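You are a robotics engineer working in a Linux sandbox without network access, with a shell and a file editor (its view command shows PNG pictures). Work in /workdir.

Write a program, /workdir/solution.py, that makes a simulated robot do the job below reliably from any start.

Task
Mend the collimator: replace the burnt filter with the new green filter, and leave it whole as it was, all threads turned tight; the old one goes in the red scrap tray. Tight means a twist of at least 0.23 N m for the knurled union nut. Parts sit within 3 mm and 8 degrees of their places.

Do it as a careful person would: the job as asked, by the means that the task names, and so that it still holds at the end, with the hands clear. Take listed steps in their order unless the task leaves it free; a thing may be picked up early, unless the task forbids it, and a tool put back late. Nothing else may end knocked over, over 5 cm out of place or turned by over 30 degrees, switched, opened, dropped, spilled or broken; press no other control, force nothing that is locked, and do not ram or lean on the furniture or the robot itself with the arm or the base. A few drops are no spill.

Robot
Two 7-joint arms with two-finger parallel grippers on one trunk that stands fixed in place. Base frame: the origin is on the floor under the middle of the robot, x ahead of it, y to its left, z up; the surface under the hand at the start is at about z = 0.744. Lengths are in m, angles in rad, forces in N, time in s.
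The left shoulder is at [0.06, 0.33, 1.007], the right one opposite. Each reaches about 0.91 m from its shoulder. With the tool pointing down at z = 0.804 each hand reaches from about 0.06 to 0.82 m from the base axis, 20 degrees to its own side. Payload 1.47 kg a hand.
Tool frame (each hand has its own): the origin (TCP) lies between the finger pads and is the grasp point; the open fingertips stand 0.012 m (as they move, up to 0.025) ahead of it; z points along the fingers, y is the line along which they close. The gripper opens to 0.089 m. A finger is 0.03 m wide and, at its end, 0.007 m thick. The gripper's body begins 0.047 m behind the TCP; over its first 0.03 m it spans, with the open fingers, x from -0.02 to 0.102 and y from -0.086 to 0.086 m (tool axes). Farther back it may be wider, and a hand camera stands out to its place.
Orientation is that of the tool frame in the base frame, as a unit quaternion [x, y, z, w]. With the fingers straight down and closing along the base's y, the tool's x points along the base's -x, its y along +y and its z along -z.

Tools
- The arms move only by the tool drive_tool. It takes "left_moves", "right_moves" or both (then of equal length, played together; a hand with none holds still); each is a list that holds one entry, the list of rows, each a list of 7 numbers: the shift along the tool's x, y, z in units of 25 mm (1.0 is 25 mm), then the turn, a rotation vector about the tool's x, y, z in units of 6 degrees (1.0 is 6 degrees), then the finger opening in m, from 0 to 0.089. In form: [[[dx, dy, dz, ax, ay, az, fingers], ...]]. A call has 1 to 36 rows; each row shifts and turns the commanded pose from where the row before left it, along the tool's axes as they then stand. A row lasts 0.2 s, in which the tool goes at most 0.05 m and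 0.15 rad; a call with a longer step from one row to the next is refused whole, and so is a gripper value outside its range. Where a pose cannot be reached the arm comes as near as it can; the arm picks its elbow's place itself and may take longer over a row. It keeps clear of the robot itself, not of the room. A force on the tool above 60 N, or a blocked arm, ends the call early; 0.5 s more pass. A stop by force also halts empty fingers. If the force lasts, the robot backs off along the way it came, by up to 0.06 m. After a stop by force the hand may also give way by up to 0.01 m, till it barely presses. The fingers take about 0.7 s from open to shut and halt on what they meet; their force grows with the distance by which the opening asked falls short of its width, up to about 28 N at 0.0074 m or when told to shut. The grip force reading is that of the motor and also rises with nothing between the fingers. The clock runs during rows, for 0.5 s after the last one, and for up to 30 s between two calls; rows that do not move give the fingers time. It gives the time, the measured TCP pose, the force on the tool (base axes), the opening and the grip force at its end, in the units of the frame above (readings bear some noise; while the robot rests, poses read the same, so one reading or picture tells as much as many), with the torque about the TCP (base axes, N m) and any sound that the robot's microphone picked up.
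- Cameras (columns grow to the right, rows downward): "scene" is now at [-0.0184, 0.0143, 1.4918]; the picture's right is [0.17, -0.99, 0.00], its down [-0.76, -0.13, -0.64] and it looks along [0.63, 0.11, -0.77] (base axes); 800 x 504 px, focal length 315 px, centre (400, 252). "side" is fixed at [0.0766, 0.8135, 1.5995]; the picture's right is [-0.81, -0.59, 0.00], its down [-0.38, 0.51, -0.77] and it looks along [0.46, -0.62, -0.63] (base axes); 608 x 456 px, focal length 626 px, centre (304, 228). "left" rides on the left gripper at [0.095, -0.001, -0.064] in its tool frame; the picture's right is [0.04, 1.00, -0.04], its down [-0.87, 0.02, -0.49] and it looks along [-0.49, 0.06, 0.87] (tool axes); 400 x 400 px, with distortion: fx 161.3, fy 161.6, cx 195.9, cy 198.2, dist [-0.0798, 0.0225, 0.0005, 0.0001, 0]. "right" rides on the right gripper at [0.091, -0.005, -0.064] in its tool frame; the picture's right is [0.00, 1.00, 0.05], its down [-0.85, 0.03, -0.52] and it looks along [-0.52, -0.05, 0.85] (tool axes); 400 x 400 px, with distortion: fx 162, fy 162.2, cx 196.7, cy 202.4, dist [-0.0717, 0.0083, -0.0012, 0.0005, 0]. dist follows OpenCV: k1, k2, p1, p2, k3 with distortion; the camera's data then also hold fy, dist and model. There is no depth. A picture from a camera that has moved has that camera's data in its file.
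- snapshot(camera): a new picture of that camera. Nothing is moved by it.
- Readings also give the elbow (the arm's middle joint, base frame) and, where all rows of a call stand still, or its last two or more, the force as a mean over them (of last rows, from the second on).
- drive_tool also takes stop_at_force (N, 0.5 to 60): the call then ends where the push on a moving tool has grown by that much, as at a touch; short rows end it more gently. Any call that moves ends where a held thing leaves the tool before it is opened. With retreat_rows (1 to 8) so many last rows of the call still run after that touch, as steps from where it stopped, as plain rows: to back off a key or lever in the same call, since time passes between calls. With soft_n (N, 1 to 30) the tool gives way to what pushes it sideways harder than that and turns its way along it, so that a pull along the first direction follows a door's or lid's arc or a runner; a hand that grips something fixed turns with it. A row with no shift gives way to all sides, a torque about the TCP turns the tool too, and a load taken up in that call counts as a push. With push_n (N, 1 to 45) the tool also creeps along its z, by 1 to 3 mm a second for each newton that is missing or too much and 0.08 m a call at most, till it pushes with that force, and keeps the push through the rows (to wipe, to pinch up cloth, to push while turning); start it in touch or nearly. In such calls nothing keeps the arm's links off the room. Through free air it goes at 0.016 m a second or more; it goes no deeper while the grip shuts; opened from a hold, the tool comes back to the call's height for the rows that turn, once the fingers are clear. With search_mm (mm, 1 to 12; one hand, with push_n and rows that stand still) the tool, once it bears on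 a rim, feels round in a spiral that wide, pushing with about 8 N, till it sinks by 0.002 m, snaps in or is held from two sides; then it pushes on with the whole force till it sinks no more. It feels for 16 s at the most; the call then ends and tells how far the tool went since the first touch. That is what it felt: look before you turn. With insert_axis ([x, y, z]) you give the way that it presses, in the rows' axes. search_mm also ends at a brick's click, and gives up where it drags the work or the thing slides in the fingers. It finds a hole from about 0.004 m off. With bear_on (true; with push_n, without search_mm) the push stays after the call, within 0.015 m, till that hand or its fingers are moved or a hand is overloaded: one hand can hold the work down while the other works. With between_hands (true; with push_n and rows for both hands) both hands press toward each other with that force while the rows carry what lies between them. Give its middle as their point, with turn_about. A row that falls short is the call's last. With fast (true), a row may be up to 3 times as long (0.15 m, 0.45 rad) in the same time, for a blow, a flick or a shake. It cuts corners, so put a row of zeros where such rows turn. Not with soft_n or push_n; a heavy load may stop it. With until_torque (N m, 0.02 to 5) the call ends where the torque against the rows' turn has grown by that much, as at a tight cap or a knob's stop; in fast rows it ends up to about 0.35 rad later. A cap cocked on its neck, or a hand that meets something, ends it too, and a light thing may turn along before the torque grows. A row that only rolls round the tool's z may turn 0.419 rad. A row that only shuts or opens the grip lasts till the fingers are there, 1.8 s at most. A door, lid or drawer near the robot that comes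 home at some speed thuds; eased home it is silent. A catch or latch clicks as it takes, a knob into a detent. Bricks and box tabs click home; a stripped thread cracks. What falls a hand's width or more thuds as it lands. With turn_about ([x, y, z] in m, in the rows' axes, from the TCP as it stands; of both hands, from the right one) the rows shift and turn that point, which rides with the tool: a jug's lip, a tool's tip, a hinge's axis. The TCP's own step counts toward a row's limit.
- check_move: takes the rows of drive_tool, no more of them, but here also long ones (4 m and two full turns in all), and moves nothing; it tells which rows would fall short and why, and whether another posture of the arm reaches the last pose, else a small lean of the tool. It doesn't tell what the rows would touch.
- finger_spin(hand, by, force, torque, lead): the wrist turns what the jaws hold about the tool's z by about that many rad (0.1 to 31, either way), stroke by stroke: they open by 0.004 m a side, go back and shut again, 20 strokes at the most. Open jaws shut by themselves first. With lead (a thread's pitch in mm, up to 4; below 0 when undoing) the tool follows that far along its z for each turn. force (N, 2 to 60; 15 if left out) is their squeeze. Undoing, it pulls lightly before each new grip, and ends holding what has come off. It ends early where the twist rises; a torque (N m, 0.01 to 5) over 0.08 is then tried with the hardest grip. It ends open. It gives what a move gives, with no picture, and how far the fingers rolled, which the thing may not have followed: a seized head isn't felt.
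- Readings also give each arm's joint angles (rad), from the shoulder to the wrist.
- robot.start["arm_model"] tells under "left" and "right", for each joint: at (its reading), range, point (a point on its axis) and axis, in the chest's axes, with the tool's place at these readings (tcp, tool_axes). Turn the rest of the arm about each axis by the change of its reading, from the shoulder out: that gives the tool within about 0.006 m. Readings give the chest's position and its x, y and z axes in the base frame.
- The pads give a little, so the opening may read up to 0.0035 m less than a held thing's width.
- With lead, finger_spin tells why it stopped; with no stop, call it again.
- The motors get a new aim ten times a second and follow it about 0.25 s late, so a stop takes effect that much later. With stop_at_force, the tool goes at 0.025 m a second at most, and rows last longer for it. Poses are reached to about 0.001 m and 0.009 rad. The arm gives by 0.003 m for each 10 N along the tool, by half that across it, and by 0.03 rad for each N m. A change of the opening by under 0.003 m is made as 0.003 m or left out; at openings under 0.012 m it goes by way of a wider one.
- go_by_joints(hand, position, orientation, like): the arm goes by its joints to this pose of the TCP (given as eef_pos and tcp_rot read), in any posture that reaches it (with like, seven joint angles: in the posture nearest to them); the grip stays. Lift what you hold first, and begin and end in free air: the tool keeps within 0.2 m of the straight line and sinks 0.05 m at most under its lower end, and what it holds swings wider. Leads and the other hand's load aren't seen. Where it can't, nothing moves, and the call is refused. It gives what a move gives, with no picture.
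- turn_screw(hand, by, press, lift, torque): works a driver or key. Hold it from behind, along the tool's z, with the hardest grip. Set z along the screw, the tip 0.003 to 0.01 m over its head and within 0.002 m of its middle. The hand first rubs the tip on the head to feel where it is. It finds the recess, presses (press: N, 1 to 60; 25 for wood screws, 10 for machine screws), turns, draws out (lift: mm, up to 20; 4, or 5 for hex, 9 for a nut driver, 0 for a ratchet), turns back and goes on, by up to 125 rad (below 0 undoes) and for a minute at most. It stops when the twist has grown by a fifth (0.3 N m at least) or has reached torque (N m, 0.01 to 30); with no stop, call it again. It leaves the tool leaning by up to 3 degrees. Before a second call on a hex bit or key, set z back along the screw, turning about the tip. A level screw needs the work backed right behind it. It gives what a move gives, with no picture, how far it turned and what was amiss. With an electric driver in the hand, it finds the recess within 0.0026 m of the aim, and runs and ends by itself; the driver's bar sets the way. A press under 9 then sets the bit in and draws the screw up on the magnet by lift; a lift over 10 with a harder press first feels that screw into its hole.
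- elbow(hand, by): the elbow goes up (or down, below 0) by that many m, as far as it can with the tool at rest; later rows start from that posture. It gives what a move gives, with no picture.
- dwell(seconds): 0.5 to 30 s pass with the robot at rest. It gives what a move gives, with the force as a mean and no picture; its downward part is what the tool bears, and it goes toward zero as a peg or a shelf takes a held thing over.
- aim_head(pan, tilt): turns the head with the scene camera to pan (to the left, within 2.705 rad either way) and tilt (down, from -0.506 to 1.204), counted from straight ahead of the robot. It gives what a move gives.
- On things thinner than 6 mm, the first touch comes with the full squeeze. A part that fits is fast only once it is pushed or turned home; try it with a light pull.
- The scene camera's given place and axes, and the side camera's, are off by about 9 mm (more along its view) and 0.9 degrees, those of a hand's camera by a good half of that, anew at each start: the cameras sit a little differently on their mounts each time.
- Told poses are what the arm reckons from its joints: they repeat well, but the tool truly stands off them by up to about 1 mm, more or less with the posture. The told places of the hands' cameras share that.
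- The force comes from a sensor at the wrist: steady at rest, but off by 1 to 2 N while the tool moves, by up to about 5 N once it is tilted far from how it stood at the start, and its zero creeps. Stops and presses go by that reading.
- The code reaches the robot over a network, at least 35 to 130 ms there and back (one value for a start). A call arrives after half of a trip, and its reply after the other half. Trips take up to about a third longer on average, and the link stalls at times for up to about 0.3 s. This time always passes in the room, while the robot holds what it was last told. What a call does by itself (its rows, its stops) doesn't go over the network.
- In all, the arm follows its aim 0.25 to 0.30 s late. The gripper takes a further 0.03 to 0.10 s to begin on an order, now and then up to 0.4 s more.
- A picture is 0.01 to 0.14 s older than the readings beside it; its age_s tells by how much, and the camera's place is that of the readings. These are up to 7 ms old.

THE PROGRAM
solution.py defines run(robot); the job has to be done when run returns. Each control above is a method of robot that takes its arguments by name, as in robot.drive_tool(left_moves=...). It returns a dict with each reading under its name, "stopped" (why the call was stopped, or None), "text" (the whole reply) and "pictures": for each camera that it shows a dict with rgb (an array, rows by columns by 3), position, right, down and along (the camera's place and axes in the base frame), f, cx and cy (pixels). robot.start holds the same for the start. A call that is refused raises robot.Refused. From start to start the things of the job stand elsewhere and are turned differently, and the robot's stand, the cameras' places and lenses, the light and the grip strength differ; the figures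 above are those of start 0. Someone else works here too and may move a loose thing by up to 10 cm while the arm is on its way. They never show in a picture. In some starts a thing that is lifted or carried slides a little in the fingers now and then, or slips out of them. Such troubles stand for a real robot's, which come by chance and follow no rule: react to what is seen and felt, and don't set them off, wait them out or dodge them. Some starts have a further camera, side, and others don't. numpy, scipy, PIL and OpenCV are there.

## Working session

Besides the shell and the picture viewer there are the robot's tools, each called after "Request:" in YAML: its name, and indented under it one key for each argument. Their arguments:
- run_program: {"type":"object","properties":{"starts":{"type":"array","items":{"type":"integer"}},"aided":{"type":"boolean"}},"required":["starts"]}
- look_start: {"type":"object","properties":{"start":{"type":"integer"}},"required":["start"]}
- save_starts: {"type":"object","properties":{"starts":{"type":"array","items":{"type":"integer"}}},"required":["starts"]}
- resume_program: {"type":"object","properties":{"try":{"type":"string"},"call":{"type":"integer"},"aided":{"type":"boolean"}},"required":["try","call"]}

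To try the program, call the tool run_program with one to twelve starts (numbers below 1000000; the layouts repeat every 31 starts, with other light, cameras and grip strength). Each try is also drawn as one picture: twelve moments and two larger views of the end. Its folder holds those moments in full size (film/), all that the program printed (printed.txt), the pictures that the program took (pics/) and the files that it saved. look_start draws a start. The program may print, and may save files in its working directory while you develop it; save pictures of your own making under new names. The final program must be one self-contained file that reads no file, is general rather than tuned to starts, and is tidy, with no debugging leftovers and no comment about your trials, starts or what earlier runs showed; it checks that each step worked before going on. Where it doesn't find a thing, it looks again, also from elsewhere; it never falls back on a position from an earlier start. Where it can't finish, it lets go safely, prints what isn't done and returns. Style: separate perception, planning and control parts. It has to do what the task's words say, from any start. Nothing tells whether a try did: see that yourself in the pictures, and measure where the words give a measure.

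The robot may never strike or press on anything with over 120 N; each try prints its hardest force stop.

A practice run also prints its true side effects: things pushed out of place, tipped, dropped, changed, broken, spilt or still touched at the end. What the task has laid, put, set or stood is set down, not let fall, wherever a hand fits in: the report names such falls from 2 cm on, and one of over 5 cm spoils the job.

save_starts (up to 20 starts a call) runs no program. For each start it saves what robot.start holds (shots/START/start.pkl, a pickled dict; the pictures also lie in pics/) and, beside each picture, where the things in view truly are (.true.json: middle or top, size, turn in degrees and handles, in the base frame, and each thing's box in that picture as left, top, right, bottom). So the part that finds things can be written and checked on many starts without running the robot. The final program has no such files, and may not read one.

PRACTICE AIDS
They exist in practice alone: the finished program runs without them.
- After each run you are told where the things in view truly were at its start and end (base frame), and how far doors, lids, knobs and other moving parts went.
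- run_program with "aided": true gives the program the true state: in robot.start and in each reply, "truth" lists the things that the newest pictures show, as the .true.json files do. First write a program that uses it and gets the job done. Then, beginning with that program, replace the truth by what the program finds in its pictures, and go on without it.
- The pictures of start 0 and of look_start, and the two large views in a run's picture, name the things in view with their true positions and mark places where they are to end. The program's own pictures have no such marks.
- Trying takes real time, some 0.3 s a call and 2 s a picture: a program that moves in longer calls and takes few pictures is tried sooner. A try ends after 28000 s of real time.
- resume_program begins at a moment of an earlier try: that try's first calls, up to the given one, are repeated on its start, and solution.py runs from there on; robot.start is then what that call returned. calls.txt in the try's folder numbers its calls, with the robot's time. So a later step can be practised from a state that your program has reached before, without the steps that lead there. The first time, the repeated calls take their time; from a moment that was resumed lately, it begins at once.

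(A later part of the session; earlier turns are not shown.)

```bash
cd /workdir; cat src/things.py
```

```text
# ======================================================================================================================
# Perception: the things of the job
# ======================================================================================================================

FINGER = box((-0.01475, 0.01475), (0, 0.00725), (-0.036, 0))
FINGER_RIB = box((-0.007, 0.013), (0.004, 0.012), (-0.045, -0.014))
KNUCKLE = np.vstack([box((-0.018, 0.018), (0.002, 0.019), (-0.033,)), box((-0.018, 0.018), (0.0, 0.04), (-0.06,))])
PALM = box((-0.04, 0.035), (-0.07, 0.07), (-0.065, -0.047))


class Colour(namedtuple("Colour", "tint hue span saturation")):
    def matches(self, rgb):
        hue, saturation, _ = cv2.cvtColor(np.float32(rgb).reshape(1, -1, 3), cv2.COLOR_RGB2HSV)[0].T
        least, most = self.saturation
        fitting = (np.abs((hue - self.hue + 180) % 360 - 180) <= self.span) & (least <= saturation) & (saturation <= most)
        return fitting.reshape(rgb.shape[:-1])


DARK = Colour((-0.33, -0.33, -0.33), 0, 180, (0.0, 0.3))
CREAM = Colour((0.7, 0.4, -0.9), 48, 35, (0.06, 0.4))
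RED = Colour((1.0, -0.8, -0.2), 0, 22, (0.5, 1.0))
GREEN = Colour((-0.9, 1.0, -0.3), 125, 45, (0.16, 1.0))
BLUE = Colour((-0.6, -0.4, 1.0), 222, 30, (0.25, 1.0))
BROWN = Colour((1.0, -0.2, -1.2), 20, 17, (0.22, 0.8))
BRASS = Colour((0.7, 0.4, -1.4), 40, 15, (0.4, 1.0))
STEEL = Colour(None, 0, 180, (0.0, 0.25))
BRIGHT, UNLIKE_RED = (0.33, 0.33, 0.33), (-1.0, 0.8, 0.2)

# Nominal shapes in mm: convex pieces, the width between the jaws, the height at which they pinch, how far the fingertips
# go past it, the lean (rad) from which the part rocks upright, end faces (height, outer and inner radius) and rows of
# holes. The collimator's true scale is measured.
Shape = namedtuple("Shape", "profiles width pinch bite safe_lean faces hole_rows", defaults=((), ()))
RING = Shape([[(9, 0), (9, 3.3)], [(12.65, 3.3), (12.65, 14.9)]], 26, 10, 5, 0.55)
TUBE = Shape([[(9, 0), (9, 3)], [(12.75, 3), (12.75, 10.5)], [(6, 10.5), (6, 45), (2.7, 59.9)]], 12.5, 32, 12, 0.27)
NUT = Shape([[(21.2, 0), (21.7, 1.5), (21.7, 44), (21.25, 45.4)]], 43.6, 39, 11, 0.45,
            [(45.4, 21.25, 7.1), (0, 21.2, 17.8)], [(21.7, 14.7)])
BOSS, BOSS_RIM = lathe((17.5, 18), (15.9, 39)), lathe((15.9, 39))
NUT_RIM, BARREL = lathe((21.25, 76.5)), lathe((6, 80), (6, 104.8), (2.7, 119.7))
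SEAT_HEIGHT, RING_STEP, SPIGOT, NUT_HEIGHT, THREAD_LENGTH = 0.036, 0.0119, 0.003, 0.0311, 0.00525
LEAST_SHARE = 0.45
AXES = [UP, -UP] + [np.cos(lean) * UP + np.sin(lean) * toward(2 * np.pi * k / count)
                    for lean, count in ((0.45, 6), (1.2, 10), (1.65, 18), (2.1, 12), (2.7, 6)) for k in range(count)]


class Part:
    """A round part. Its pose has the origin in the middle of its foot and z along its axis; a lost part has none."""

    def __init__(self, name, shape, colour):
        self.name, self.shape, self.colour = name, shape, colour
        self.pose = self.last_seen = None
        self.resize(1.0)

    def resize(self, scale):
        shape = self.shape
        self.pieces = [lathe(*profile) * scale for profile in shape.profiles]
        self.faces = [(lathe((outer, z)) * scale, lathe((inner, z)) * scale) for z, outer, inner in shape.faces]
        self.hole_rows = [lathe(circle) * scale for circle in shape.hole_rows]
        self.points = np.concatenate(self.pieces)
        self.radius, _, self.height = self.points.max(0)
        self.width, self.pinch, self.bite = np.array([shape.width, shape.pinch, shape.bite]) * scale / 1000

    def lose(self):
        if self.pose:
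            self.last_seen, self.pose = self.middle, None

    @property
    def middle(self):
        return placed(self.height / 2 * UP, self.pose)

    @property
    def upright(self):
        return lean_of(self.pose) < 0.01

    def pinch_point(self, pose):
        return placed((self.pinch if lean_of(pose) < 0.7 else 0.55 * self.height) * UP, pose)

    def centred(self, middle, axis):
        return Pose(middle - self.height / 2 * axis, turn(swing_to(axis)))

    def squeezed(self, held):
        """The pose in the tool that the part takes when the jaws shut on it and square it up."""
        axis = held.R[:, 2] * ([1, 0, 1] if self.gap(held) == self.width else [0, 1, 0])
        return self.centred(placed(self.height / 2 * UP, held) * [1, 0, 1], unit(axis))

    def gap(self, held):
        """How far apart the jaws are that have the part in this pose between them, by its sides or by its ends."""
        return self.height if abs(held.R[1, 2]) > 0.75 else self.width

    def bodies(self, view, pose, tint, cover):
        bodies = [Body(view, self.pieces, pose, tint, cover)]
        for rim, hole in self.faces:
            facing = unit(view.p - placed(rim.mean(0), pose)) @ pose.R[:, 2] * (1 if rim[0, 2] else -1)
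            hidden = cover if facing > 0.2 else [view.hull(self.points, pose)]
            bodies += [Body(view, [rim], pose, None, hidden), Body(view, [hole], pose, DARK.tint, hidden)]
        return bodies

    def shows(self, view, pose, cover):
        """Whether the picture has the part's colour just inside its outline."""
        _, pixels, normals = outline(Body(view, self.pieces[-2:], pose, None, cover))
        if len(pixels) < 12:
            return False
        return self.colour.matches(np.median(view.colours((pixels - 2.5 * normals)[None])[0], 0))

    def marked(self, seen, pose):
        """How much darker the wall is along its row of holes than as far from its other end, in views with their covers."""
        contrasts = []
        for (view, cover), row in product(seen, self.hole_rows):
            holes, plain = placed(row, pose), placed(row * [1, 1, -1] + self.height * UP, pose)
            facing = (holes - holes.mean(0)) @ unit(view.p - holes.mean(0)) > 0.55 * self.radius
            light = np.log(view.colours(view.project([holes, plain])).sum(2) + 30)
            contrasts += list((light[1] - light[0])[facing & ~covered(view.straight(holes), cover, 0)])
        return np.clip(np.nansum(contrasts) / max(24, len(contrasts)), -0.12, 0.12) * (abs(pose.R[2, 2]) < 0.9999)


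class Filter(Part):
    """A ring with a pale foil in its top."""

    def marked(self, seen, pose):
        """Above 0 if the foil shows in views that face the top in this pose, below 0 if in those that face the foot."""
        score, frame = 0, self.colour._replace(saturation=(0.3, 1.0))
        for view, _ in seen:
            facing = unit(view.p - pose.p) @ pose.R[:, 2]
            pixel = view.project(placed(0.8 * self.height * (facing > 0) * UP, pose))
            if abs(facing) > 0.5 and not frame.matches(view.colours(pixel[None, None])[0, 0]):
                score += 0.03 * np.sign(facing)
        return score


class Slab:
    """A flat rectangular thing on the table. Its pose has the origin in the middle of its underside."""

    def __init__(self, name, colour, sides, height, wall, floor=1.0, height_play=0.0):
        self.name, self.colour, self.sides, self.floor, self.height_play = name, colour, sides, floor, height_play
        self.corners = box((-0.5, 0.5), (-0.5, 0.5), wall)
        self.size, self.pose = np.array([*sides, height]), None

    @property
    def top(self):
        """The level on which things rest."""
        return self.pose.p[2] + self.floor * self.size[2]

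    def beyond(self, points):
        """How far points lie outside the edges; below 0 inside."""
        return (np.abs((points[..., :2] - self.pose.p[:2]) @ self.pose.R[:2, :2]) - self.size[:2] / 2).max(-1)

    def body(self, view, pose, size, cover):
        return Body(view, [self.corners], Pose(pose.p, pose.R * size), self.colour.tint, cover)

    def sightings(self, first, views, table):
        """Rectangles of the slab's kind in the first view, fitted in all views: (share, pose, size)."""
        hands = [view.hand() for view in views]
        for middle, sides, yaw, fill, colour in patches(first.plan(table + self.size[2]), self.colour.tint, 0.75):
            if fill > 0.8 and self.sides[0] < min(sides) and max(sides) < self.sides[1] and self.colour.matches(colour):
                def guess(x):
                    return (Pose(at_level(middle, table) + x[:3], turn((yaw + x[3]) * UP)),
                            np.append(sides + x[4:], self.size[2]))

                x, share = fit(lambda x: [self.body(view, *guess(x), hand) for view, hand in zip(views, hands)],
                               [0.003, 0.003, 0.002 * (len(views) > 1), 0.03, 0.003, 0.003])
                if share > 0.4 and abs(x[2]) < 0.025:
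                    yield (share, *guess(x))


def finger_bodies(view):
    return [Body(view, [FINGER], pose, DARK.tint, [view.hull(FINGER_RIB, pose), view.hull(KNUCKLE, pose)])
            for pose in view.fingers()]


def mount_from_fingers(views):
    """How a camera's mount has to change for the fingers to appear where they do."""
    found = []
    for start in box((-0.007, 0, 0.007), (-0.007, 0, 0.007), (0,), (0,), (0,), (0,)):
        x, share = fit(lambda x: [body for view in views for body in finger_bodies(view.remounted(start + x))],
                       [0.005] * 3 + [0.001] * 3, (12, 8, 5, 3, 2, 2))
        found.append((share, start + x))
    return max(found, key=lambda entry: entry[0])[1]


class Scene:
    """What is known of the table and the things on it."""

    def __init__(self):
        self.table, self.scale = 0.744, 1.0
        self.plate = Slab("service stand", DARK, (0.09, 0.145), 0.018, wall=(0.13, 0.945))
        self.board = Slab("service board", CREAM, (0.11, 0.21), 0.008, wall=(1,), height_play=0.0003)
        self.tray = Slab("scrap tray", RED, (0.085, 0.145), 0.028, wall=(0.15, 1), floor=0.15, height_play=0.002)
        self.slabs = [self.plate, self.board, self.tray]
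        self.nut, self.tube = Part("union nut", NUT, STEEL), Part("collimator tube", TUBE, BRASS)
        self.disc, self.old = Part("pinhole disc", RING, BLUE), Part("burnt filter", RING, BROWN)
        self.new = Filter("green filter", RING, GREEN)
        self.parts = [self.new, self.old, self.disc, self.tube, self.nut]
        self.stack = [self.old, self.disc, self.tube, self.nut]  # what is on the stand, from the bottom up
        self.sound_layers = len(self.stack)  # how many of these are known to sit right
        self.wanted = None  # the stack as it has to end, once the order of the rings has been seen
        self.nut_rise = 0.0
        self.bare_table = np.zeros(PLAN.shape[:2], bool)
        self.strangers = np.zeros((0, 2))

    @property
    def loose(self):
        return [part for part in self.parts if part.pose and part not in self.stack]

    def seat(self, part):
        """Where the foot of a part is on the stand, or will be if it goes on next."""
        if part is self.nut:
            return self.plate.pose.p + (self.scale * NUT_HEIGHT + self.nut_rise) * UP
        layer = self.stack.index(part) if part in self.stack else len(self.stack)
        return self.plate.pose.p + self.scale * (SEAT_HEIGHT + layer * RING_STEP) * UP

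    def restack(self):
        for part in self.stack:
            part.pose = Pose(self.seat(part), np.eye(3))

    def unstack(self):
        part = self.stack.pop()
        self.sound_layers = min(self.sound_layers, len(self.stack))
        return part

    def level(self, point, margin=0.0):
        """Height of the surface under a point."""
        return max([self.table] + [slab.top for slab in self.slabs if slab.beyond(point) < margin])

    def cover(self, view, behind=None, at=None):
        """Outlines of the hand and the parts, or of only those that may hide a given part."""
        def in_front(point):
            far = behind.middle if at is None else at
            return np.linalg.norm(point - view.p) < np.linalg.norm(far - view.p) or \
                apart(point, view.p) < apart(far, view.p) - 0.01 and abs(point[2] - far[2]) < 0.015

        return view.hand() + [view.hull(piece, part.pose) for part in self.parts
                              if part.pose and part is not behind and (behind is None or in_front(part.middle))
                              for piece in part.pieces[-1 if part in self.stack and self.nut in self.stack else 0:]]

    def tint(self, part, point):
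        """The tint in which a part stands out at a place."""
        return UNLIKE_RED if self.tray.beyond(point) < 0 else part.colour.tint

    def discover(self, slab, views):
        """Looks for a slab that isn't known yet; tells whether it is found. The stand is known by its brass tube."""
        def has_tube(view, pose):
            barrel = pose.p + box(*[np.linspace(-0.008, 0.008, 5)] * 2, (0.09, 0.1, 0.11))
            return BRASS.matches(view.colours(view.project(barrel)[None])).sum() > 3

        for view in reversed(views):
            found = [entry for entry in slab.sightings(view, views, self.table)
                     if slab is not self.plate or has_tube(view, entry[1])]
            if found:
                _, slab.pose, slab.size = max(found, key=lambda entry: entry[0])
                return True
        return False

    def crown(self, view, stand, cover):
        """Bodies of what is topmost on the stand."""
        if self.nut in self.stack:
            return [Body(view, [NUT_RIM], raised(stand, self.nut_rise), None, cover + [view.hull(BARREL, stand)]),
                    Body(view, [BARREL], stand, BRASS.tint, cover)]
        if self.stack:
            top = self.stack[-1]
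            return top.bodies(view, Pose(at_level(stand.p, top.pose.p[2]), np.eye(3)), top.colour.tint, cover)
        return [Body(view, [BOSS_RIM], stand, BRIGHT, cover)]

    def measure(self, views_of_hands):
        """Fits the slabs, the whole collimator and the cameras' mounts together; gives the mounts' changes."""
        self.table, self.scale = self.plate.pose.p[2], self.plate.size[:2].sum() / 0.23
        self.restack()
        covers = [[self.cover(view) for view in views] for views in views_of_hands]

        def layout(x):
            table, scale = self.table + x[0], self.scale + x[1]
            sizes = [scale * np.array([0.1195, 0.1095, 0.018]) + [x[2], x[2], 0], self.board.size + [*x[3:5], 0]]
            poses = [Pose(at_level(slab.pose.p[:2] + change[:2], table), turn(change[2] * UP) @ slab.pose.R)
                     for slab, change in zip(self.slabs, (x[5:8], x[8:11]))]
            return table, scale, list(zip(self.slabs, poses, sizes))

        def model(x):
            _, scale, slabs = layout(x)
            stand, bodies = Pose(slabs[0][1].p, scale * np.eye(3)), []
            for views, hidden, change in zip(views_of_hands, covers, x[11:].reshape(-1, 6)):
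                for view, cover in zip(views, hidden):
                    view = view.remounted(change)
                    bodies += finger_bodies(view) + [slab.body(view, pose, size, cover) for slab, pose, size in slabs]
                    bodies += self.crown(view, stand, [])
            return bodies

        spread = [0.003, 0.02, 0.0003, 0.003, 0.003] + [0.003, 0.003, 0.03] * 2
        x, share = fit(model, spread + ([0.002] * 3 + [0.005] * 3) * len(views_of_hands))
        self.table, self.scale, slabs = layout(x)
        for slab, pose, size in slabs:
            slab.pose, slab.size = pose, size
        self.tray.pose = Pose(at_level(self.tray.pose.p, self.table), self.tray.pose.R)
        for part in self.parts:
            part.resize(self.scale)
        self.restack()
        return x[11:].reshape(-1, 6), share

    def bare(self, view):
        """Cells in which a view shows the smooth table around the slabs."""
        plan = np.log(cv2.GaussianBlur(view.plan(self.table), (0, 0), 1.3) + 10)
        outside = np.min([slab.beyond(PLAN) for slab in self.slabs], 0)
        around = (outside > 0.02) & (outside < 0.05)
        change = plan - np.nanmedian(plan[around], 0)
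        slope = np.linalg.norm(np.gradient(plan.mean(2)), axis=0)
        plain = (np.ptp(change, axis=2) < 0.09) & (np.abs(change.mean(2) + 0.15) < 0.4) & (slope < 0.03)
        _, labels = cv2.connectedComponents(cv2.morphologyEx(np.uint8(plain), cv2.MORPH_OPEN, np.ones((5, 5))))
        return np.isin(labels, 1 + np.flatnonzero(np.bincount(labels[around])[1:] > 0.1 * around.sum()))

    def map_strangers(self, views, spots=()):
        """Notes what isn't bare table near the work, near the spots and before them. Anything may stand there."""
        for view in views:
            self.bare_table |= self.bare(view)
        outside = np.min([slab.beyond(PLAN) - slab.size[2] / 2 for slab in self.slabs]
                         + [apart(PLAN, part.middle[:2]) - 0.012 - part.radius for part in self.loose]
                         + [np.maximum(apart(PLAN, spot[:2]), 0.04) for spot in spots], 0)
        before = np.logical_or.accumulate(outside[:, ::-1] < 0.04, axis=1)[:, ::-1]
        free = self.bare_table & (before | (outside < 0.075)) | (outside < 0.004)
        free = cv2.morphologyEx(np.uint8(free), cv2.MORPH_CLOSE, np.ones((7, 7)))
        border = [contour[::6, 0] for contour in cv2.findContours(free, cv2.RETR_LIST, cv2.CHAIN_APPROX_NONE)[0]]
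        beyond = ((free == 0) & (outside < 0.2))[::20, ::20]
        self.strangers = np.vstack([PLAN[0, 0] + CELL * np.concatenate(border), PLAN[::20, ::20][beyond]])

    def on_table(self, spot):
        """Whether a spot is on a slab or next to where bare table has been seen."""
        return self.level(spot, 0.02) > self.table or self.bare_table[apart(PLAN, spot[:2]) < 0.03].mean() > 0.2

    def track(self, slab, view):
        """Finds a known slab again, where it was or else nearby; tells whether it did."""
        def guesses():
            yield slab.pose
            for _, pose, size in slab.sightings(view, [view], self.table):
                if np.abs(size - slab.size).max() < 0.008 and apart(pose.p, slab.pose.p) < 0.2:
                    yield pose

        cover = self.cover(view)
        for guess in guesses():
            x, share = fit(lambda x: [slab.body(view, raised(slid(guess, *x[:3]), x[3]), slab.size, cover)],
                           [0.002, 0.002, 0.02, slab.height_play])
            if share > 0.6:
                slab.pose = slid(guess, *x[:3])
                self.restack()
                if slab is self.plate and apart(view.tool.p, slab.pose.p) < 0.06:
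                    self.centre_stand(view)
                return True
        return False

    def centre_stand(self, view):
        """Sets the stand's place by what is topmost on it, if enough of that is seen."""
        cover = view.hand() + [view.hull(part.points, part.pose) for part in self.loose]
        stand = Pose(self.plate.pose.p, self.scale * np.eye(3))
        x, share = fit(lambda x: self.crown(view, slid(stand, *x), cover), [0.0007, 0.0007])
        if share > 0.65:
            self.plate.pose = slid(self.plate.pose, *x)
            self.restack()

    def follow(self, part, views, spread=(0.002, 0.002, 0.0), drops=(0,)):
        """Finds a part again within a few mm of where it is thought to be, or so far below; tells whether it did."""
        tint, seen = self.tint(part, part.middle), [(view, self.cover(view, behind=part)) for view in views]

        def fitted(drop):
            p, R = raised(part.pose, -drop)
            x, share = fit(lambda x: [body for view, cover in seen for body in part.bodies(view, Pose(p + x, R), tint, cover)],
                           spread)
            return share * any(part.shows(view, Pose(p + x, R), cover) for view, cover in seen) - 4 * drop, Pose(p + x, R)

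        share, pose = max(map(fitted, drops), key=lambda entry: entry[0])
        if share > LEAST_SHARE:
            part.pose = pose
        return share > LEAST_SHARE

    def check_loose(self, view, spare=()):
        """Marks as lost the loose parts that should be in plain view but aren't; tells whether all are there."""
        for part in self.loose:
            whole, seen = (len(outline(Body(view, part.pieces, part.pose, None, cover))[0])
                           for cover in ([], self.cover(view, behind=part)))
            in_view = unit(part.middle - view.p) @ view.R[:, 2] > 0.75 and apart(part.middle, view.p) < 0.16
            if part not in spare and in_view and seen > 0.8 * whole and self.tray.beyond(part.middle) > 0 \
                    and not self.follow(part, [view]):
                part.lose()
        return all(part.pose for part in self.parts)

    def check_stack(self, views):
        """Sees what is still on the stand and whether it sits right; the rest is marked as lost."""
        while self.stack:
            if not self.wanted and self.tube not in self.stack:
                self.sort_rings(views[0])
            top = self.stack[-1]
            miss = np.linalg.norm(top.pose.p - self.seat(top)) if self.follow(top, views, [0.002] * 3) else np.inf
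            self.restack()
            if miss < 0.007:
                self.sound_layers = min(self.sound_layers, len(self.stack) - (miss > 0.0033))
                return
            self.unstack().lose()

    def sort_rings(self, view):
        """Sees which of the two rings on the open stand is the upper one, and so how the stack has to end."""
        lower, upper = self.stack
        if lower.shows(view, upper.pose, view.hand()) and not upper.shows(view, upper.pose, view.hand()):
            self.stack.reverse()
            self.restack()
        self.wanted = [self.new if part is self.old else part for part in self.stack] + [self.tube, self.nut]

    def spots_like(self, part, views):
        """Places where a view shows a patch of a part's colour and size, the likeliest first."""
        level, longest = self.table + 0.004 + part.radius, np.hypot(2 * part.radius, part.height)
        others, found = [other.middle for other in self.parts if other.pose], []
        for view, tint in product(views, (part.colour.tint, UNLIKE_RED)):
            for middle, sides, _, _, colour in patches(view.plan(level), tint):
                if part.radius < min(sides) and max(sides) < 1.4 * longest and part.colour.matches(colour):
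                    middle = at_level(middle, level)
                    if all(apart(middle, known) > 0.018 for known in found + others):
                        found.append(middle)
        return sorted(filter(self.on_table, found), key=lambda middle: apart(middle, part.last_seen))

    def spots_changed(self, part, views, earlier):
        """Places where views differ most from earlier ones (each with the outlines of its parts) from the same poses."""
        level, changes, found = self.table + 0.004 + part.radius, [], []
        for view, (old_view, old_cover) in zip(views, earlier):
            old, new = (np.log(cv2.GaussianBlur(each.plan(level), (0, 0), 0.8) + 10) for each in (old_view, view))
            new -= cv2.blur(np.nan_to_num(new - old).clip(-0.15, 0.15), (61, 61))
            change = np.maximum(new - cv2.dilate(old, None), cv2.erode(old, None) - new).max(2).clip(0, 0.1)
            pixels = view.straight(np.insert(PLAN, 2, level, 2)).reshape(-1, 2)
            change[covered(pixels, old_cover + self.cover(view), 2).reshape(change.shape)] = 0
            changes.append(cv2.GaussianBlur(np.nan_to_num(change), (0, 0), 0.6 * part.radius / CELL))
        score = np.mean(changes, 0) / (1 + (apart(PLAN, part.last_seen[:2]) / 0.3) ** 2)
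        for _ in range(6):
            found.append(at_level(PLAN[np.unravel_index(score.argmax(), score.shape)], level))
            score[apart(PLAN, found[-1][:2]) < 0.045] = 0
        return list(filter(self.on_table, found))

    def float_height(self, part, pose):
        """How far a part would hang over what bears it. One that stands straight has to be borne under its middle."""
        straight = abs(pose.R[2, 2]) > 0.9999
        return min(point[2] - (self.level(pose.p) if straight else self.level(point, -0.002))
                   for point in placed(part.points[::3], pose))

    def inspect(self, part, views, spot):
        """Finds where near a spot and how a part lies, from views all round it; tells whether it is there."""
        tint, seen = self.tint(part, spot), [(view, self.cover(view, behind=part, at=spot)) for view in views]
        shifts = box(*[np.linspace(-0.033, 0.033, 23)] * 2, (0.001, 0.005, 0.009, 0.017))

        def bodies(pose):
            return [body for view, cover in seen for body in part.bodies(view, pose, tint, cover)]

        def scanned(axis):
            middle = at_level(spot, self.table - placed(part.points, part.centred(0, axis))[:, 2].min())
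            shares = scan(bodies(part.centred(middle, axis)), shifts)
            return shares.max(), middle + shifts[shares.argmax()], axis

        def fitted(middle, axis):
            def guess(x):
                return part.centred(middle + x[:3], (turn(swing_to(axis)) @ turn([*x[3:], 0]))[:, 2])

            play = 0.3 * (abs(axis[2]) < 1)
            x, share = fit(lambda x: bodies(guess(x)), [0.004] * 3 + [play] * 2, (6, 5, 4, 3, 2, 2))
            pose, gap = guess(x), self.float_height(part, guess(x))
            if not any(part.shows(view, pose, cover) for view, cover in seen):
                return 0, None
            at_edge = 0 < self.board.beyond(middle + x[:3]) < part.radius
            score = share + part.marked(seen, pose) - (0.06 if at_edge else 0.2) * play - 50 * max(0, abs(gap) - 0.002)
            return score, pose if play else raised(pose, -gap)

        guesses = sorted(map(scanned, AXES), key=lambda guess: -guess[0] - 0.1 * (abs(guess[2][2]) == 1))[:7]
        score, pose = max((fitted(middle, way * axis) for _, middle, axis in guesses for way in (1, -1)),
                          key=lambda entry: entry[0])
        self.last_score = score
        if score > LEAST_SHARE:
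            part.pose = pose
        return score > LEAST_SHARE
```

```bash
cd /workdir; cat src/plan.py; cat tools/drops.py; cat tools/hook.py
```

```text
# ======================================================================================================================
# Planning
# ======================================================================================================================

REACH = 0.627
MAX_ROLL = 2.6
ROLLS = np.linspace(-2.4, 2.4, 17)
TILTS = (0.0, 0.17, 0.34, 0.5)
RIGHTING_TILTS = np.arange(-0.75, 1.1, 0.15)
HOVER = 0.04
JAW_ROOM = 0.018

Choice = namedtuple("Choice", "cost pose")
Transfer = namedtuple("Transfer", "cost arm grasp goal")
Strokes = namedtuple("Strokes", "cost arm tilt span")
NO_CHOICE = Choice(np.inf, None)


def cheapest(choices, default=NO_CHOICE):
    return min(choices, key=lambda choice: choice.cost, default=default)


def awkwardness(tilt):
    """The cost of a tilt; it is higher for one that lowers the camera toward the table."""
    return max(0.8 * tilt, -1.5 * tilt) + 3.5 * tilt ** 4


def misfit(part, lean):
    """The cost of letting go of a part at a lean: it rocks upright, may just do so, ends lying or stays upside down."""
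    if lean < 1.4 * part.shape.safe_lean:
        return (lean > 0.01) + 1.5 * (lean / part.shape.safe_lean) ** 4
    return 16 + 6 * abs(lean - np.pi / 2) + 10 * (lean > 2.1)


def reaches(arm, pose):
    """Whether the wrist, which lies behind the TCP and beside the tool's axis, is near enough to the shoulder."""
    wrist = (pose.p - 0.247 * pose.R[:, 2] - arm.shoulder) @ pose.R
    return np.hypot(wrist[2], np.hypot(*wrist[:2]) - 0.076) <= REACH


def within_reach(arm, pose):
    for _ in range(200):
        if reaches(arm, pose):
            break
        pose = Pose(pose.p - 0.002 * toward(arm.outward(pose.p)), pose.R)
    return pose


def clearance(pose, opening, points):
    """Distance from the gripper to the nearest of the points; below 0 if one is inside it."""
    half, tip = opening / 2, tip_ahead(opening)
    spans = np.array([[(-0.016, 0.016), (-1, half + 0.011), (-0.05, tip)],
                      [(-0.019, 0.019), (-1, half + 0.026), (-0.05, tip - 0.033)],
                      [(-0.019, 0.019), (-1, half + 0.042), (-0.08, -0.028)],
                      [(-0.025, 0.108), (-1, 0.055), (-0.25, -0.047)],
                      [(-0.05, 0.12), (-1, 0.06), (-0.25, -0.075)],
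                      [(-0.09, 0.09), (-1, 0.09), (-0.33, -0.19)]])
    local = (points - pose.p) @ pose.R
    local[:, 1] = np.abs(local[:, 1])
    return np.maximum(spans[:, None, :, 0] - local, local - spans[:, None, :, 1]).max(2).min(initial=1.0)


def jaws_clear(part, held):
    """Whether the jaws shut on a part without meeting a wider piece of it first."""
    points = placed(part.points, part.squeezed(held))
    return clearance(Pose(np.zeros(3), np.eye(3)), part.gap(held), points[points[:, 1] > part.gap(held) / 2 + 0.001]) > 0.001


def between(arm, start, goal, step, swing_step):
    """Even steps to a pose. The tool rolls the way round that keeps its last joint in range."""
    ends = []
    for pose in (start, goal):
        swing, heading = split_axes(pose.R)
        middle = arm.outward(pose.p) + (arm.roll if np.allclose(pose.R, arm.aim.R, atol=0.1) else 0)
        ends.append(np.array([*pose.p, *swing, middle + wrap(heading - middle)]))
    change = ends[1] - ends[0]
    count = 1 + int(max(np.linalg.norm(change[:3]) / step, (np.linalg.norm(change[3:6]) + abs(change[6])) / swing_step))
    return [Pose(x[:3], turn(x[3:6]) @ tool_axes(x[6])) for x in np.linspace(*ends, count + 1)[1:]]


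class Planner:
    """Chooses arms, grasps, parking places, viewpoints and ways."""

    def __init__(self, scene, arms):
        self.scene, self.arms = scene, arms
        self.shunned = []  # poses that have failed

    def next_move(self):
        """The part that has to be moved next and its goal, or none if the job is done."""
        scene, stack = self.scene, self.scene.stack
        if not scene.wanted or stack != scene.wanted[:scene.sound_layers]:
            return stack[-1], scene.tray if stack[-1] is scene.old else scene.board
        if scene.tray.beyond(scene.old.middle) > -0.01:
            return scene.old, scene.tray
        return (scene.wanted[len(stack)], scene.plate) if stack != scene.wanted else None

    def obstacles(self, spare=()):
        """Points on the known things, and points on whatever may stand beyond the free table."""
        scene = self.scene
        edge = np.linspace(-0.5, 0.5, 9)
        rim = np.vstack([box(edge, (-0.5, 0.5), (1,)), box((-0.5, 0.5), edge, (1,))])
        known = [placed(part.points[::3], part.pose) for part in scene.parts if part.pose and part not in spare]
        known += [placed(rim * slab.size - 0.003 * UP, slab.pose) for slab in (scene.plate, scene.tray) if slab.pose]
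        if scene.plate.pose and scene.plate not in spare:
            known.append(placed(BOSS[::3] * scene.scale, scene.plate.pose))
        unknown = [np.insert(scene.strangers, 2, scene.table + z, 1) for z in (0.03, 0.07, 0.12, 0.18)]
        return np.vstack(known + [np.zeros((0, 3))]), np.vstack(unknown)

    def rate(self, arm, pose, opening, obstacles, lift=HOVER + 0.02):
        """A pose with its cost: infinite if it can't be taken or left upward, higher the nearer it comes to things."""
        camera_end = placed([0.115, 0, -0.047], pose)
        roll = wrap(split_axes(pose.R)[1] - arm.outward(pose.p))
        if not (reaches(arm, pose) and reaches(arm, raised(pose, lift))) or abs(roll) > MAX_ROLL \
                or camera_end[2] < self.scene.level(camera_end, 0.05) + 0.006:
            return NO_CHOICE
        known, unknown = (clearance(pose, opening, points) for points in obstacles)
        if known < 0.002:
            return NO_CHOICE
        failures = sum(1 + 5 * (pose.R[:, 1] @ bad.R[:, 1]) ** 4 + 3 * (np.trace(pose.R.T @ bad.R) > 2.8)
                       for bad in self.shunned if apart(pose.p, bad.p) < 0.03)
        nearness = 100 * max(0, 0.016 - known) + 60 * max(0, 0.012 - unknown) + 400 * max(0, -0.005 - unknown)
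        return Choice(nearness + 0.03 * roll ** 2 + failures, pose)

    def grasp(self, part, pose, heading, tilt, off_centre=0.0):
        """Tool pose that pinches a part, with the fingertips clear of what it rests on."""
        R = tool_axes(heading, tilt)
        gap = part.gap(relative(Pose(pose.p, R), pose))
        tip = part.pinch_point(pose) + part.bite * R[:, 2] + off_centre * R[:, 0]
        half = (gap + JAW_ROOM) / 2 + 0.007
        corners = placed(box((-0.015, 0.015), (-half, half), (0,)), Pose(tip, R))
        floors = np.array([self.scene.level(corner, 0.002) for corner in corners])
        if lean_of(pose) < 0.01:
            floors = np.maximum(floors, pose.p[2] + SPIGOT * self.scene.scale)
        lack = max(0, floors.max() + 0.0015 - corners[:, 2].min())
        aside = np.clip(lack / 0.005, 0, 1) * np.clip(0.018 * np.sin(tilt), -0.009, 0.009) * R[:, 0] * (not off_centre)
        return Pose(tip + aside + max(0, lack - aside[2]) * UP - tip_ahead(gap) * R[:, 2], R)

    def grasps(self, arm, part):
        """The best grasp for each angle that the part's axis can have in the jaws."""
        scene, along = self.scene, bearing(part.pose.R[:, 2])
        obstacles = self.obstacles(scene.stack + [scene.plate] if part in scene.stack else [part])

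        def rated(heading, tilt, extra=0.0):
            for off_centre in (0, 0.005, -0.005, 0.009, -0.009):
                pose = self.grasp(part, part.pose, heading, tilt, off_centre)
                held = relative(pose, part.pose)
                bite = tip_ahead(part.gap(held)) - (part.pinch_point(part.pose) - pose.p) @ pose.R[:, 2]
                bite += 0.003 * (lean_of(part.pose) < 0.7)
                if bite < 0 or not jaws_clear(part, held):
                    continue
                choice = self.rate(arm, pose, part.gap(held) + JAW_ROOM, obstacles)
                if choice.pose:
                    return Choice(choice.cost + extra + 600 * max(0, 0.005 - bite) + 200 * abs(off_centre), pose)
            return NO_CHOICE

        if abs(part.pose.R[2, 2]) > 0.9999:
            found = [cheapest(rated(arm.outward(part.middle) + roll, tilt) for roll in ROLLS)
                     for tilt in (TILTS if part.upright else RIGHTING_TILTS)]
        else:
            found = [cheapest(rated(along + way + skew, tilt, 4 * abs(skew)) for skew in (0, -0.3, 0.3))
                     for way, tilt in product((0, np.pi), RIGHTING_TILTS)]
        if abs(part.pose.R[2, 2]) < 0.35:
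            found += [rated(along + way, tilt, 6) for way, tilt in product((-np.pi / 2, np.pi / 2), TILTS)]
        return [choice for choice in found if choice.pose]

    def spots(self, part, goal):
        """Places on a goal (the stand, the board or the tray) for a part, with their costs."""
        scene = self.scene
        if goal is scene.plate:
            return [(0, scene.seat(part))]
        inset = 0.042 if goal is scene.tray else part.radius + 0.01
        shares = (-1, 0, 1) if goal is scene.tray else np.linspace(-1, 1, 5)
        spots = placed(box(shares, shares, (0,)) * (goal.size / 2 - inset), goal.pose)
        spots[:, 2] = goal.top
        if goal is scene.tray:
            return [(20 * apart(spot, goal.pose.p), spot) for spot in spots]
        costs = 2 * apart(spots, scene.plate.pose.p)
        for other in scene.parts:
            if other.pose and other is not part:
                room = apart(spots[:, None], placed(other.points[::3], other.pose)).min(1) - part.radius
                costs += np.where(room < 0.015, np.inf, 4 * np.exp(-room / 0.025))
        return sorted(zip(costs, spots), key=lambda entry: entry[0])

    def placing(self, arm, part, held, goal, spots=None):
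        """Best tool pose to set down a part that has the pose held in the tool, as near to upright as it can be.

        One that is left lying points toward the robot, as it is best righted from there.
        """
        scene = self.scene
        angle = np.arctan2(held.R[0, 2], -held.R[2, 2])
        weight = 1 if goal is scene.board else 0.25
        if goal is scene.plate:
            leans = [(angle, 0)]
        elif part.gap(held) != part.width:
            leans = [(tilt, np.pi / 2) for tilt in TILTS]
        else:
            leans = [(tilt, abs(wrap(tilt - angle))) for tilt in (np.clip(angle, *RIGHTING_TILTS[[0, -1]]), *RIGHTING_TILTS)]
        tilts = [(tilt, awkwardness(tilt) + weight * misfit(part, lean)) for tilt, lean in leans]
        obstacles = self.obstacles([part] + (scene.stack + [goal] if goal is scene.plate else []))
        lift = scene.tube.height + HOVER if part is scene.nut and goal is scene.plate else HOVER + 0.02
        best = NO_CHOICE
        for (tilt, extra), (cost, spot), roll in product(tilts, spots or self.spots(part, goal), ROLLS):
            if cost + extra < best.cost:
                pose = self.setting(part, held, tool_axes(arm.outward(spot) + roll, tilt), spot)
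                rating = self.rate(arm, pose, part.gap(held) + JAW_ROOM, obstacles, lift).cost
                axis = pose.R @ held.R[:, 2]
                away = np.hypot(*axis[:2]) + axis @ toward(arm.outward(spot))
                best = cheapest([best, Choice(cost + extra + rating + 2 * weight * away, pose)])
        return best

    @staticmethod
    def setting(part, held, R, spot):
        """Tool pose with the axes R at which the held part, or else a fingertip, just rests on a spot."""
        tips = box((-0.015, 0.015), (0,), (tip_ahead(part.gap(held)),))
        lowest = (np.vstack([placed(part.points, held), tips]) @ R[2]).min()
        standing = R[2] @ held.R[:, 2] > 0.95
        return Pose(spot - at_level(R @ placed((0 if standing else part.height / 2) * UP, held), lowest), R)

    def transfer(self, part, goal, busy):
        """The best way to take a part to its goal. One that has to be righted or handed over goes to the board."""
        scene, options = self.scene, []
        direct = goal is scene.tray or part.upright
        for stop in ([goal] if direct else []) + [scene.board]:
            for arm in self.arms:
                for cost, grasp in self.grasps(arm, part):
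                    held = part.squeezed(relative(grasp, part.pose))
                    cost += awkwardness(np.arcsin(grasp.R[2, 0])) + 0.6 * (arm is not busy)
                    if cost < cheapest(options).cost:
                        spots = None if stop is goal else self.relay_spots(part, goal)
                        options.append(Transfer(cost + self.placing(arm, part, held, stop, spots).cost, arm, grasp, stop))
            if np.isfinite(cheapest(options).cost):
                return cheapest(options)
        return None

    def relay_spots(self, part, goal):
        spots = [(cost + 10 * apart(spot, goal.pose.p), spot) for cost, spot in self.spots(part, self.scene.board)]
        return sorted(spots, key=lambda entry: entry[0])

    def span(self, arm, tilt):
        """How far to either side of outward the tool can roll with the nut."""
        nut = self.scene.nut
        pose = Pose(self.scene.seat(nut) + (0.012 - self.scene.nut_rise) * UP, np.eye(3))
        return max([0] + [roll for roll in np.linspace(0.5, MAX_ROLL, 22)
                          if reaches(arm, self.grasp(nut, pose, arm.outward(pose.p) + roll, tilt))])

    def strokes(self):
        """The arm and tilt that turn the nut in the longest strokes and can lift it off and park it."""
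        scene, nut, options = self.scene, self.scene.nut, []
        for arm, tilt in product(self.arms, TILTS):
            grasp = self.grasp(nut, nut.pose, arm.outward(nut.middle), tilt)
            span = self.span(arm, tilt)
            if span and reaches(arm, raised(grasp, scene.tube.height + HOVER)):
                parking = self.placing(arm, nut, relative(grasp, nut.pose), scene.board).cost
                options.append(Strokes(3 * tilt + 2 / span + parking, arm, tilt, span))
        return cheapest(options, None)

    def viewpoints(self, arm, point, count):
        """Poses from which the camera sees a point from near by and from directions far apart."""
        obstacles, options = self.obstacles(), []
        for roll, (tilt, back), height in product(ROLLS[2:-2], ((0, 0), (0.3, 0.01), (0.6, 0.12)), (0.08, 0.13, 0.2)):
            heading = arm.outward(point) + roll
            wish = point + height * UP - back * toward(heading)
            pose = within_reach(arm, Pose(wish, tool_axes(heading, tilt)))
            if apart(pose.p, wish) < 0.05:
                choice = self.rate(arm, pose, 0.07, obstacles, lift=0)
                options.append(Choice(choice.cost + 10 * height, choice.pose))
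        options, chosen = [option for option in options if option.pose], []

        def sight(pose):
            return unit(placed([0.093, 0, -0.064], pose) - point)

        while options and len(chosen) < count:
            chosen.append(min(options, key=lambda option: option.cost - 3 * min(
                [np.linalg.norm(sight(option.pose) - sight(pose)) for pose in chosen] or [sight(option.pose)[2]])).pose)
        return chosen

    def way(self, arm, goal, opening, load=None, held=None):
        """Corners of a way to a pose: up just far enough, across, and down."""
        known, unknown = self.obstacles([load])
        path = between(arm, arm.aim, goal, 0.02, 0.3)
        least = min(0, *(clearance(pose, opening, unknown) - 0.01 for pose in (arm.aim, goal)))

        def clear(pose):
            if load:
                points = placed(placed(load.points[::3], held), pose)
                under = known[apart(known[:, None], points).min(1) < 0.02]
                if points[:, 2].min() < under[:, 2].max(initial=0) + 0.012:
                    return False
            return clearance(pose, opening, known) > 0.012 and clearance(pose, opening, unknown) > least

        level = max(arm.aim.p[2], goal.p[2])
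        while not all(clear(Pose(at_level(pose.p, level), pose.R)) for pose in path):
            level += 0.01
        return [Pose(at_level(pose.p, level), pose.R) for pose in (arm.aim, goal) if level > pose.p[2] + 0.003] + [goal]


# ---- dev: staged drops to practise recovery
_rng = None; _go0, _feel0 = Arm.go, Arm.feel; _done = []
def _due(self, odds):
    global _rng
    if _rng is None: _rng = np.random.default_rng(int(abs(self.robot.start['pictures']['left']['f']) * 1000) + 1)
    return self.load.upright and len(_done) < 2 and self.load.name not in _done and _rng.random() < odds.get(self.load.name.split()[1], odds['*'])
def _drop(self, poses):
    part = self.load; self.drive(poses); self.check_load(); _done.append(part.name); _log('STAGED drop', part.name, part.middle * 1e3)
    self.release(0.006); part.lose(); self.opening = 0.0
    raise Mishap('staged ' + part.name)
def _go(self, *corners):
    if self.load and 'bring_over' in _who() and _due(self, {'nut': .3, 'tube': .25, 'filter': .6 * (self.load.name[0] == 'g'), '*': .25}):
        poses, start = [], self.aim
        for c in corners: poses += between(self, start, c, .015, .14); start = c
        poses = [within_reach(self, p) for p in poses[:1 + int(len(poses) * _rng.uniform(0, 1))]]; last = poses[-1]
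        if self.load.height < .02 and _rng.random() < .7:
            _drop(self, poses + [Pose(last.p + .002 * k * UP, last.R @ turn([0, .11 * k, 0])) for k in range(1, 9)])
        _drop(self, poses + [Pose(last.p + .004 * UP, turn(_rng.uniform(0, .1) * toward(_rng.uniform(0, 6.3))) @ last.R)])
    return _go0(self, *corners)
def _feel(self, goal, force, step=0.005):
    if self.load and _who().startswith('lift') and _due(self, {'nut': .25, '*': .06}):
        poses = between(self, self.aim, goal, .005, .05); _drop(self, poses[:1 + int(len(poses) * _rng.uniform(.3, 1))])
    return _feel0(self, goal, force, step)
Arm.go, Arm.feel = _go, _feel


# ---- dev hook
import pickle, time, traceback, sys
np.set_printoptions(precision=1, suppress=True, linewidth=220)
_LOG = open('log.txt', 'w'); _S = dict(n=0, pic=0, job=None, T={}, t0=time.time(), shares=[])
def _log(*a): print(*a, file=_LOG, flush=True)
def _who():
    return '<'.join(f.name for f in traceback.extract_stack()[::-1] if f.name[0] not in '_<' and f.name not in ('step', 'mend', 'run', 'deliver', 'pick', 'main'))[:44]
_drive0, _look0, _fit0, _run0, _init0 = Arm.drive, Arm.look, fit, run, Job.__init__
def _drive(self, poses, **o):
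    r = _drive0(self, poses, **o); _S['n'] += (len(poses) + 35) // 36; m = self.pose; e = m.p - poses[-1].p
    _log('D%d t%.0f %s %s n%d' % (_S['n'], self.reply['clock'], self.side[0], _who(), len(poses)), 'p', m.p * 1e3, 'e', e * 1e3, 'er', np.round(rotvec_of(m.R @ poses[-1].R.T) * 1e3), 'roll %.2f tilt %.2f' % (self.roll, np.arcsin(m.R[2, 0])),
         'F', self.reading('wrist_force'), 'Tz %.2f' % self.reading('wrist_torque')[2], 'w %.1f' % (self.reading('grip_width') * 1e3), 'q', self.reading('joint angles'), (r or '')[:70], '|'.join(x for x in self.reply['text'].split('head pan, tilt')[-1].split('\n')[1:] if (r or '###')[:20] not in x and 'mean' not in x)[:110])
    return r
def _look(self):
    r = self.robot.snapshot(camera=self.side); pic = dict(r['pictures'][self.side]); _S['n'] += 1; _S['pic'] += 1
    T = {t['name']: t for t in r.get('truth') or [] if 'centre' in t}; _S['T'].update(T); sc = _S['job'].scene
    pickle.dump(dict(pic, rgb=cv2.imencode('.png', np.asarray(pic['rgb'], np.uint8))[1], tcp=self.pose.p, R=self.pose.R, w=float(self.reading('grip_width')), mount=self.mount, truth=T, who=_who(), side=self.side,
        state=dict(rise=sc.nut_rise, table=sc.table, scale=sc.scale, stack=[p.name for p in sc.stack], load=self.load and self.load.name, strangers=sc.strangers, things={t.name: (t.pose and tuple(t.pose), getattr(t, 'size', None)) for t in sc.parts + sc.slabs})), open('v%03d.pkl' % _S['pic'], 'wb'))
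    _log('V%d call%d %s' % (_S['pic'], _S['n'], _who()))
    return View(pic, self.pose, float(self.reading('grip_width')), self.mount)
def fit(*a, **k):
    r = _fit0(*a, **k); _S['shares'].append(r[1]); return r
def _err(t):
    T = [v for k, v in _S['T'].items() if t.name in k]
    if not T or not t.pose: return ''
    T = T[0]
    if isinstance(t, Slab): return 'err %s yaw %s' % ((t.pose.p - [*T['centre'][:2], T['foot_top_z'][0]]) * 1e3, T['yaw'])
    return 'err %s lean %.0f/%s' % ((t.middle - T['centre']) * 1e3, np.degrees(lean_of(t.pose)), T.get('tilt'))
def _see(name):
    f = getattr(Scene, name)
    def _w(self, t, *a, **k):
        _S['shares'] = []; p0 = t.pose and t.pose.p; r = f(self, t, *a, **k)
        _log('  S', name, t.name, r, 'share %.2f' % (self.last_score if name == 'inspect' else max(_S['shares'] + [0])), 'moved', None if p0 is None or not t.pose else (t.pose.p - p0) * 1e3, _err(t)); return r
    setattr(Scene, name, _w)
for _n in ('discover', 'track', 'follow', 'inspect'): _see(_n)
def _trace(cls, name):
    f = getattr(cls, name)
    def _w(self, *a, **k):
        if name != 'over_seat': _log('> %s %s' % (name, ' / '.join(x.name for x in a if hasattr(x, 'name'))))
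        try: r = f(self, *a, **k)
        except Exception as e: _log('! %s: %r' % (name, e)); raise
        if isinstance(r, (float, np.floating)): _log('< %s %.2f' % (name, r * 1e3))
        if name == 'calibrate': _log('< survey scale %.3f' % self.scene.scale, [a.mount * 1e3 for a in self.arms], [_err(s) for s in self.scene.slabs])
        return r
    setattr(cls, name, _w)
for _c, _ns in ((Job, 'survey calibrate pick deliver search back_off take_stock over_seat'), (Turner, 'do_up undo')):
    for _n in _ns.split(): _trace(_c, _n)
_af0 = Arm.go_afresh
def _af(self, pose): _af0(self, pose); _S['n'] += 1; _log('J%d' % _S['n'], self.side, self.reading('joint angles'), self.reply['stopped'])
Arm.go_afresh = _af
def _init(self, robot): _init0(self, robot); _S['job'] = self
Arm.drive, Arm.look, Job.__init__ = _drive, _look, _init
def run(robot):
    try: _run0(robot)
    except Exception: _log(traceback.format_exc()); print(traceback.format_exc()[-400:])
    _log('END real %.0f' % (time.time() - _S['t0']))
```

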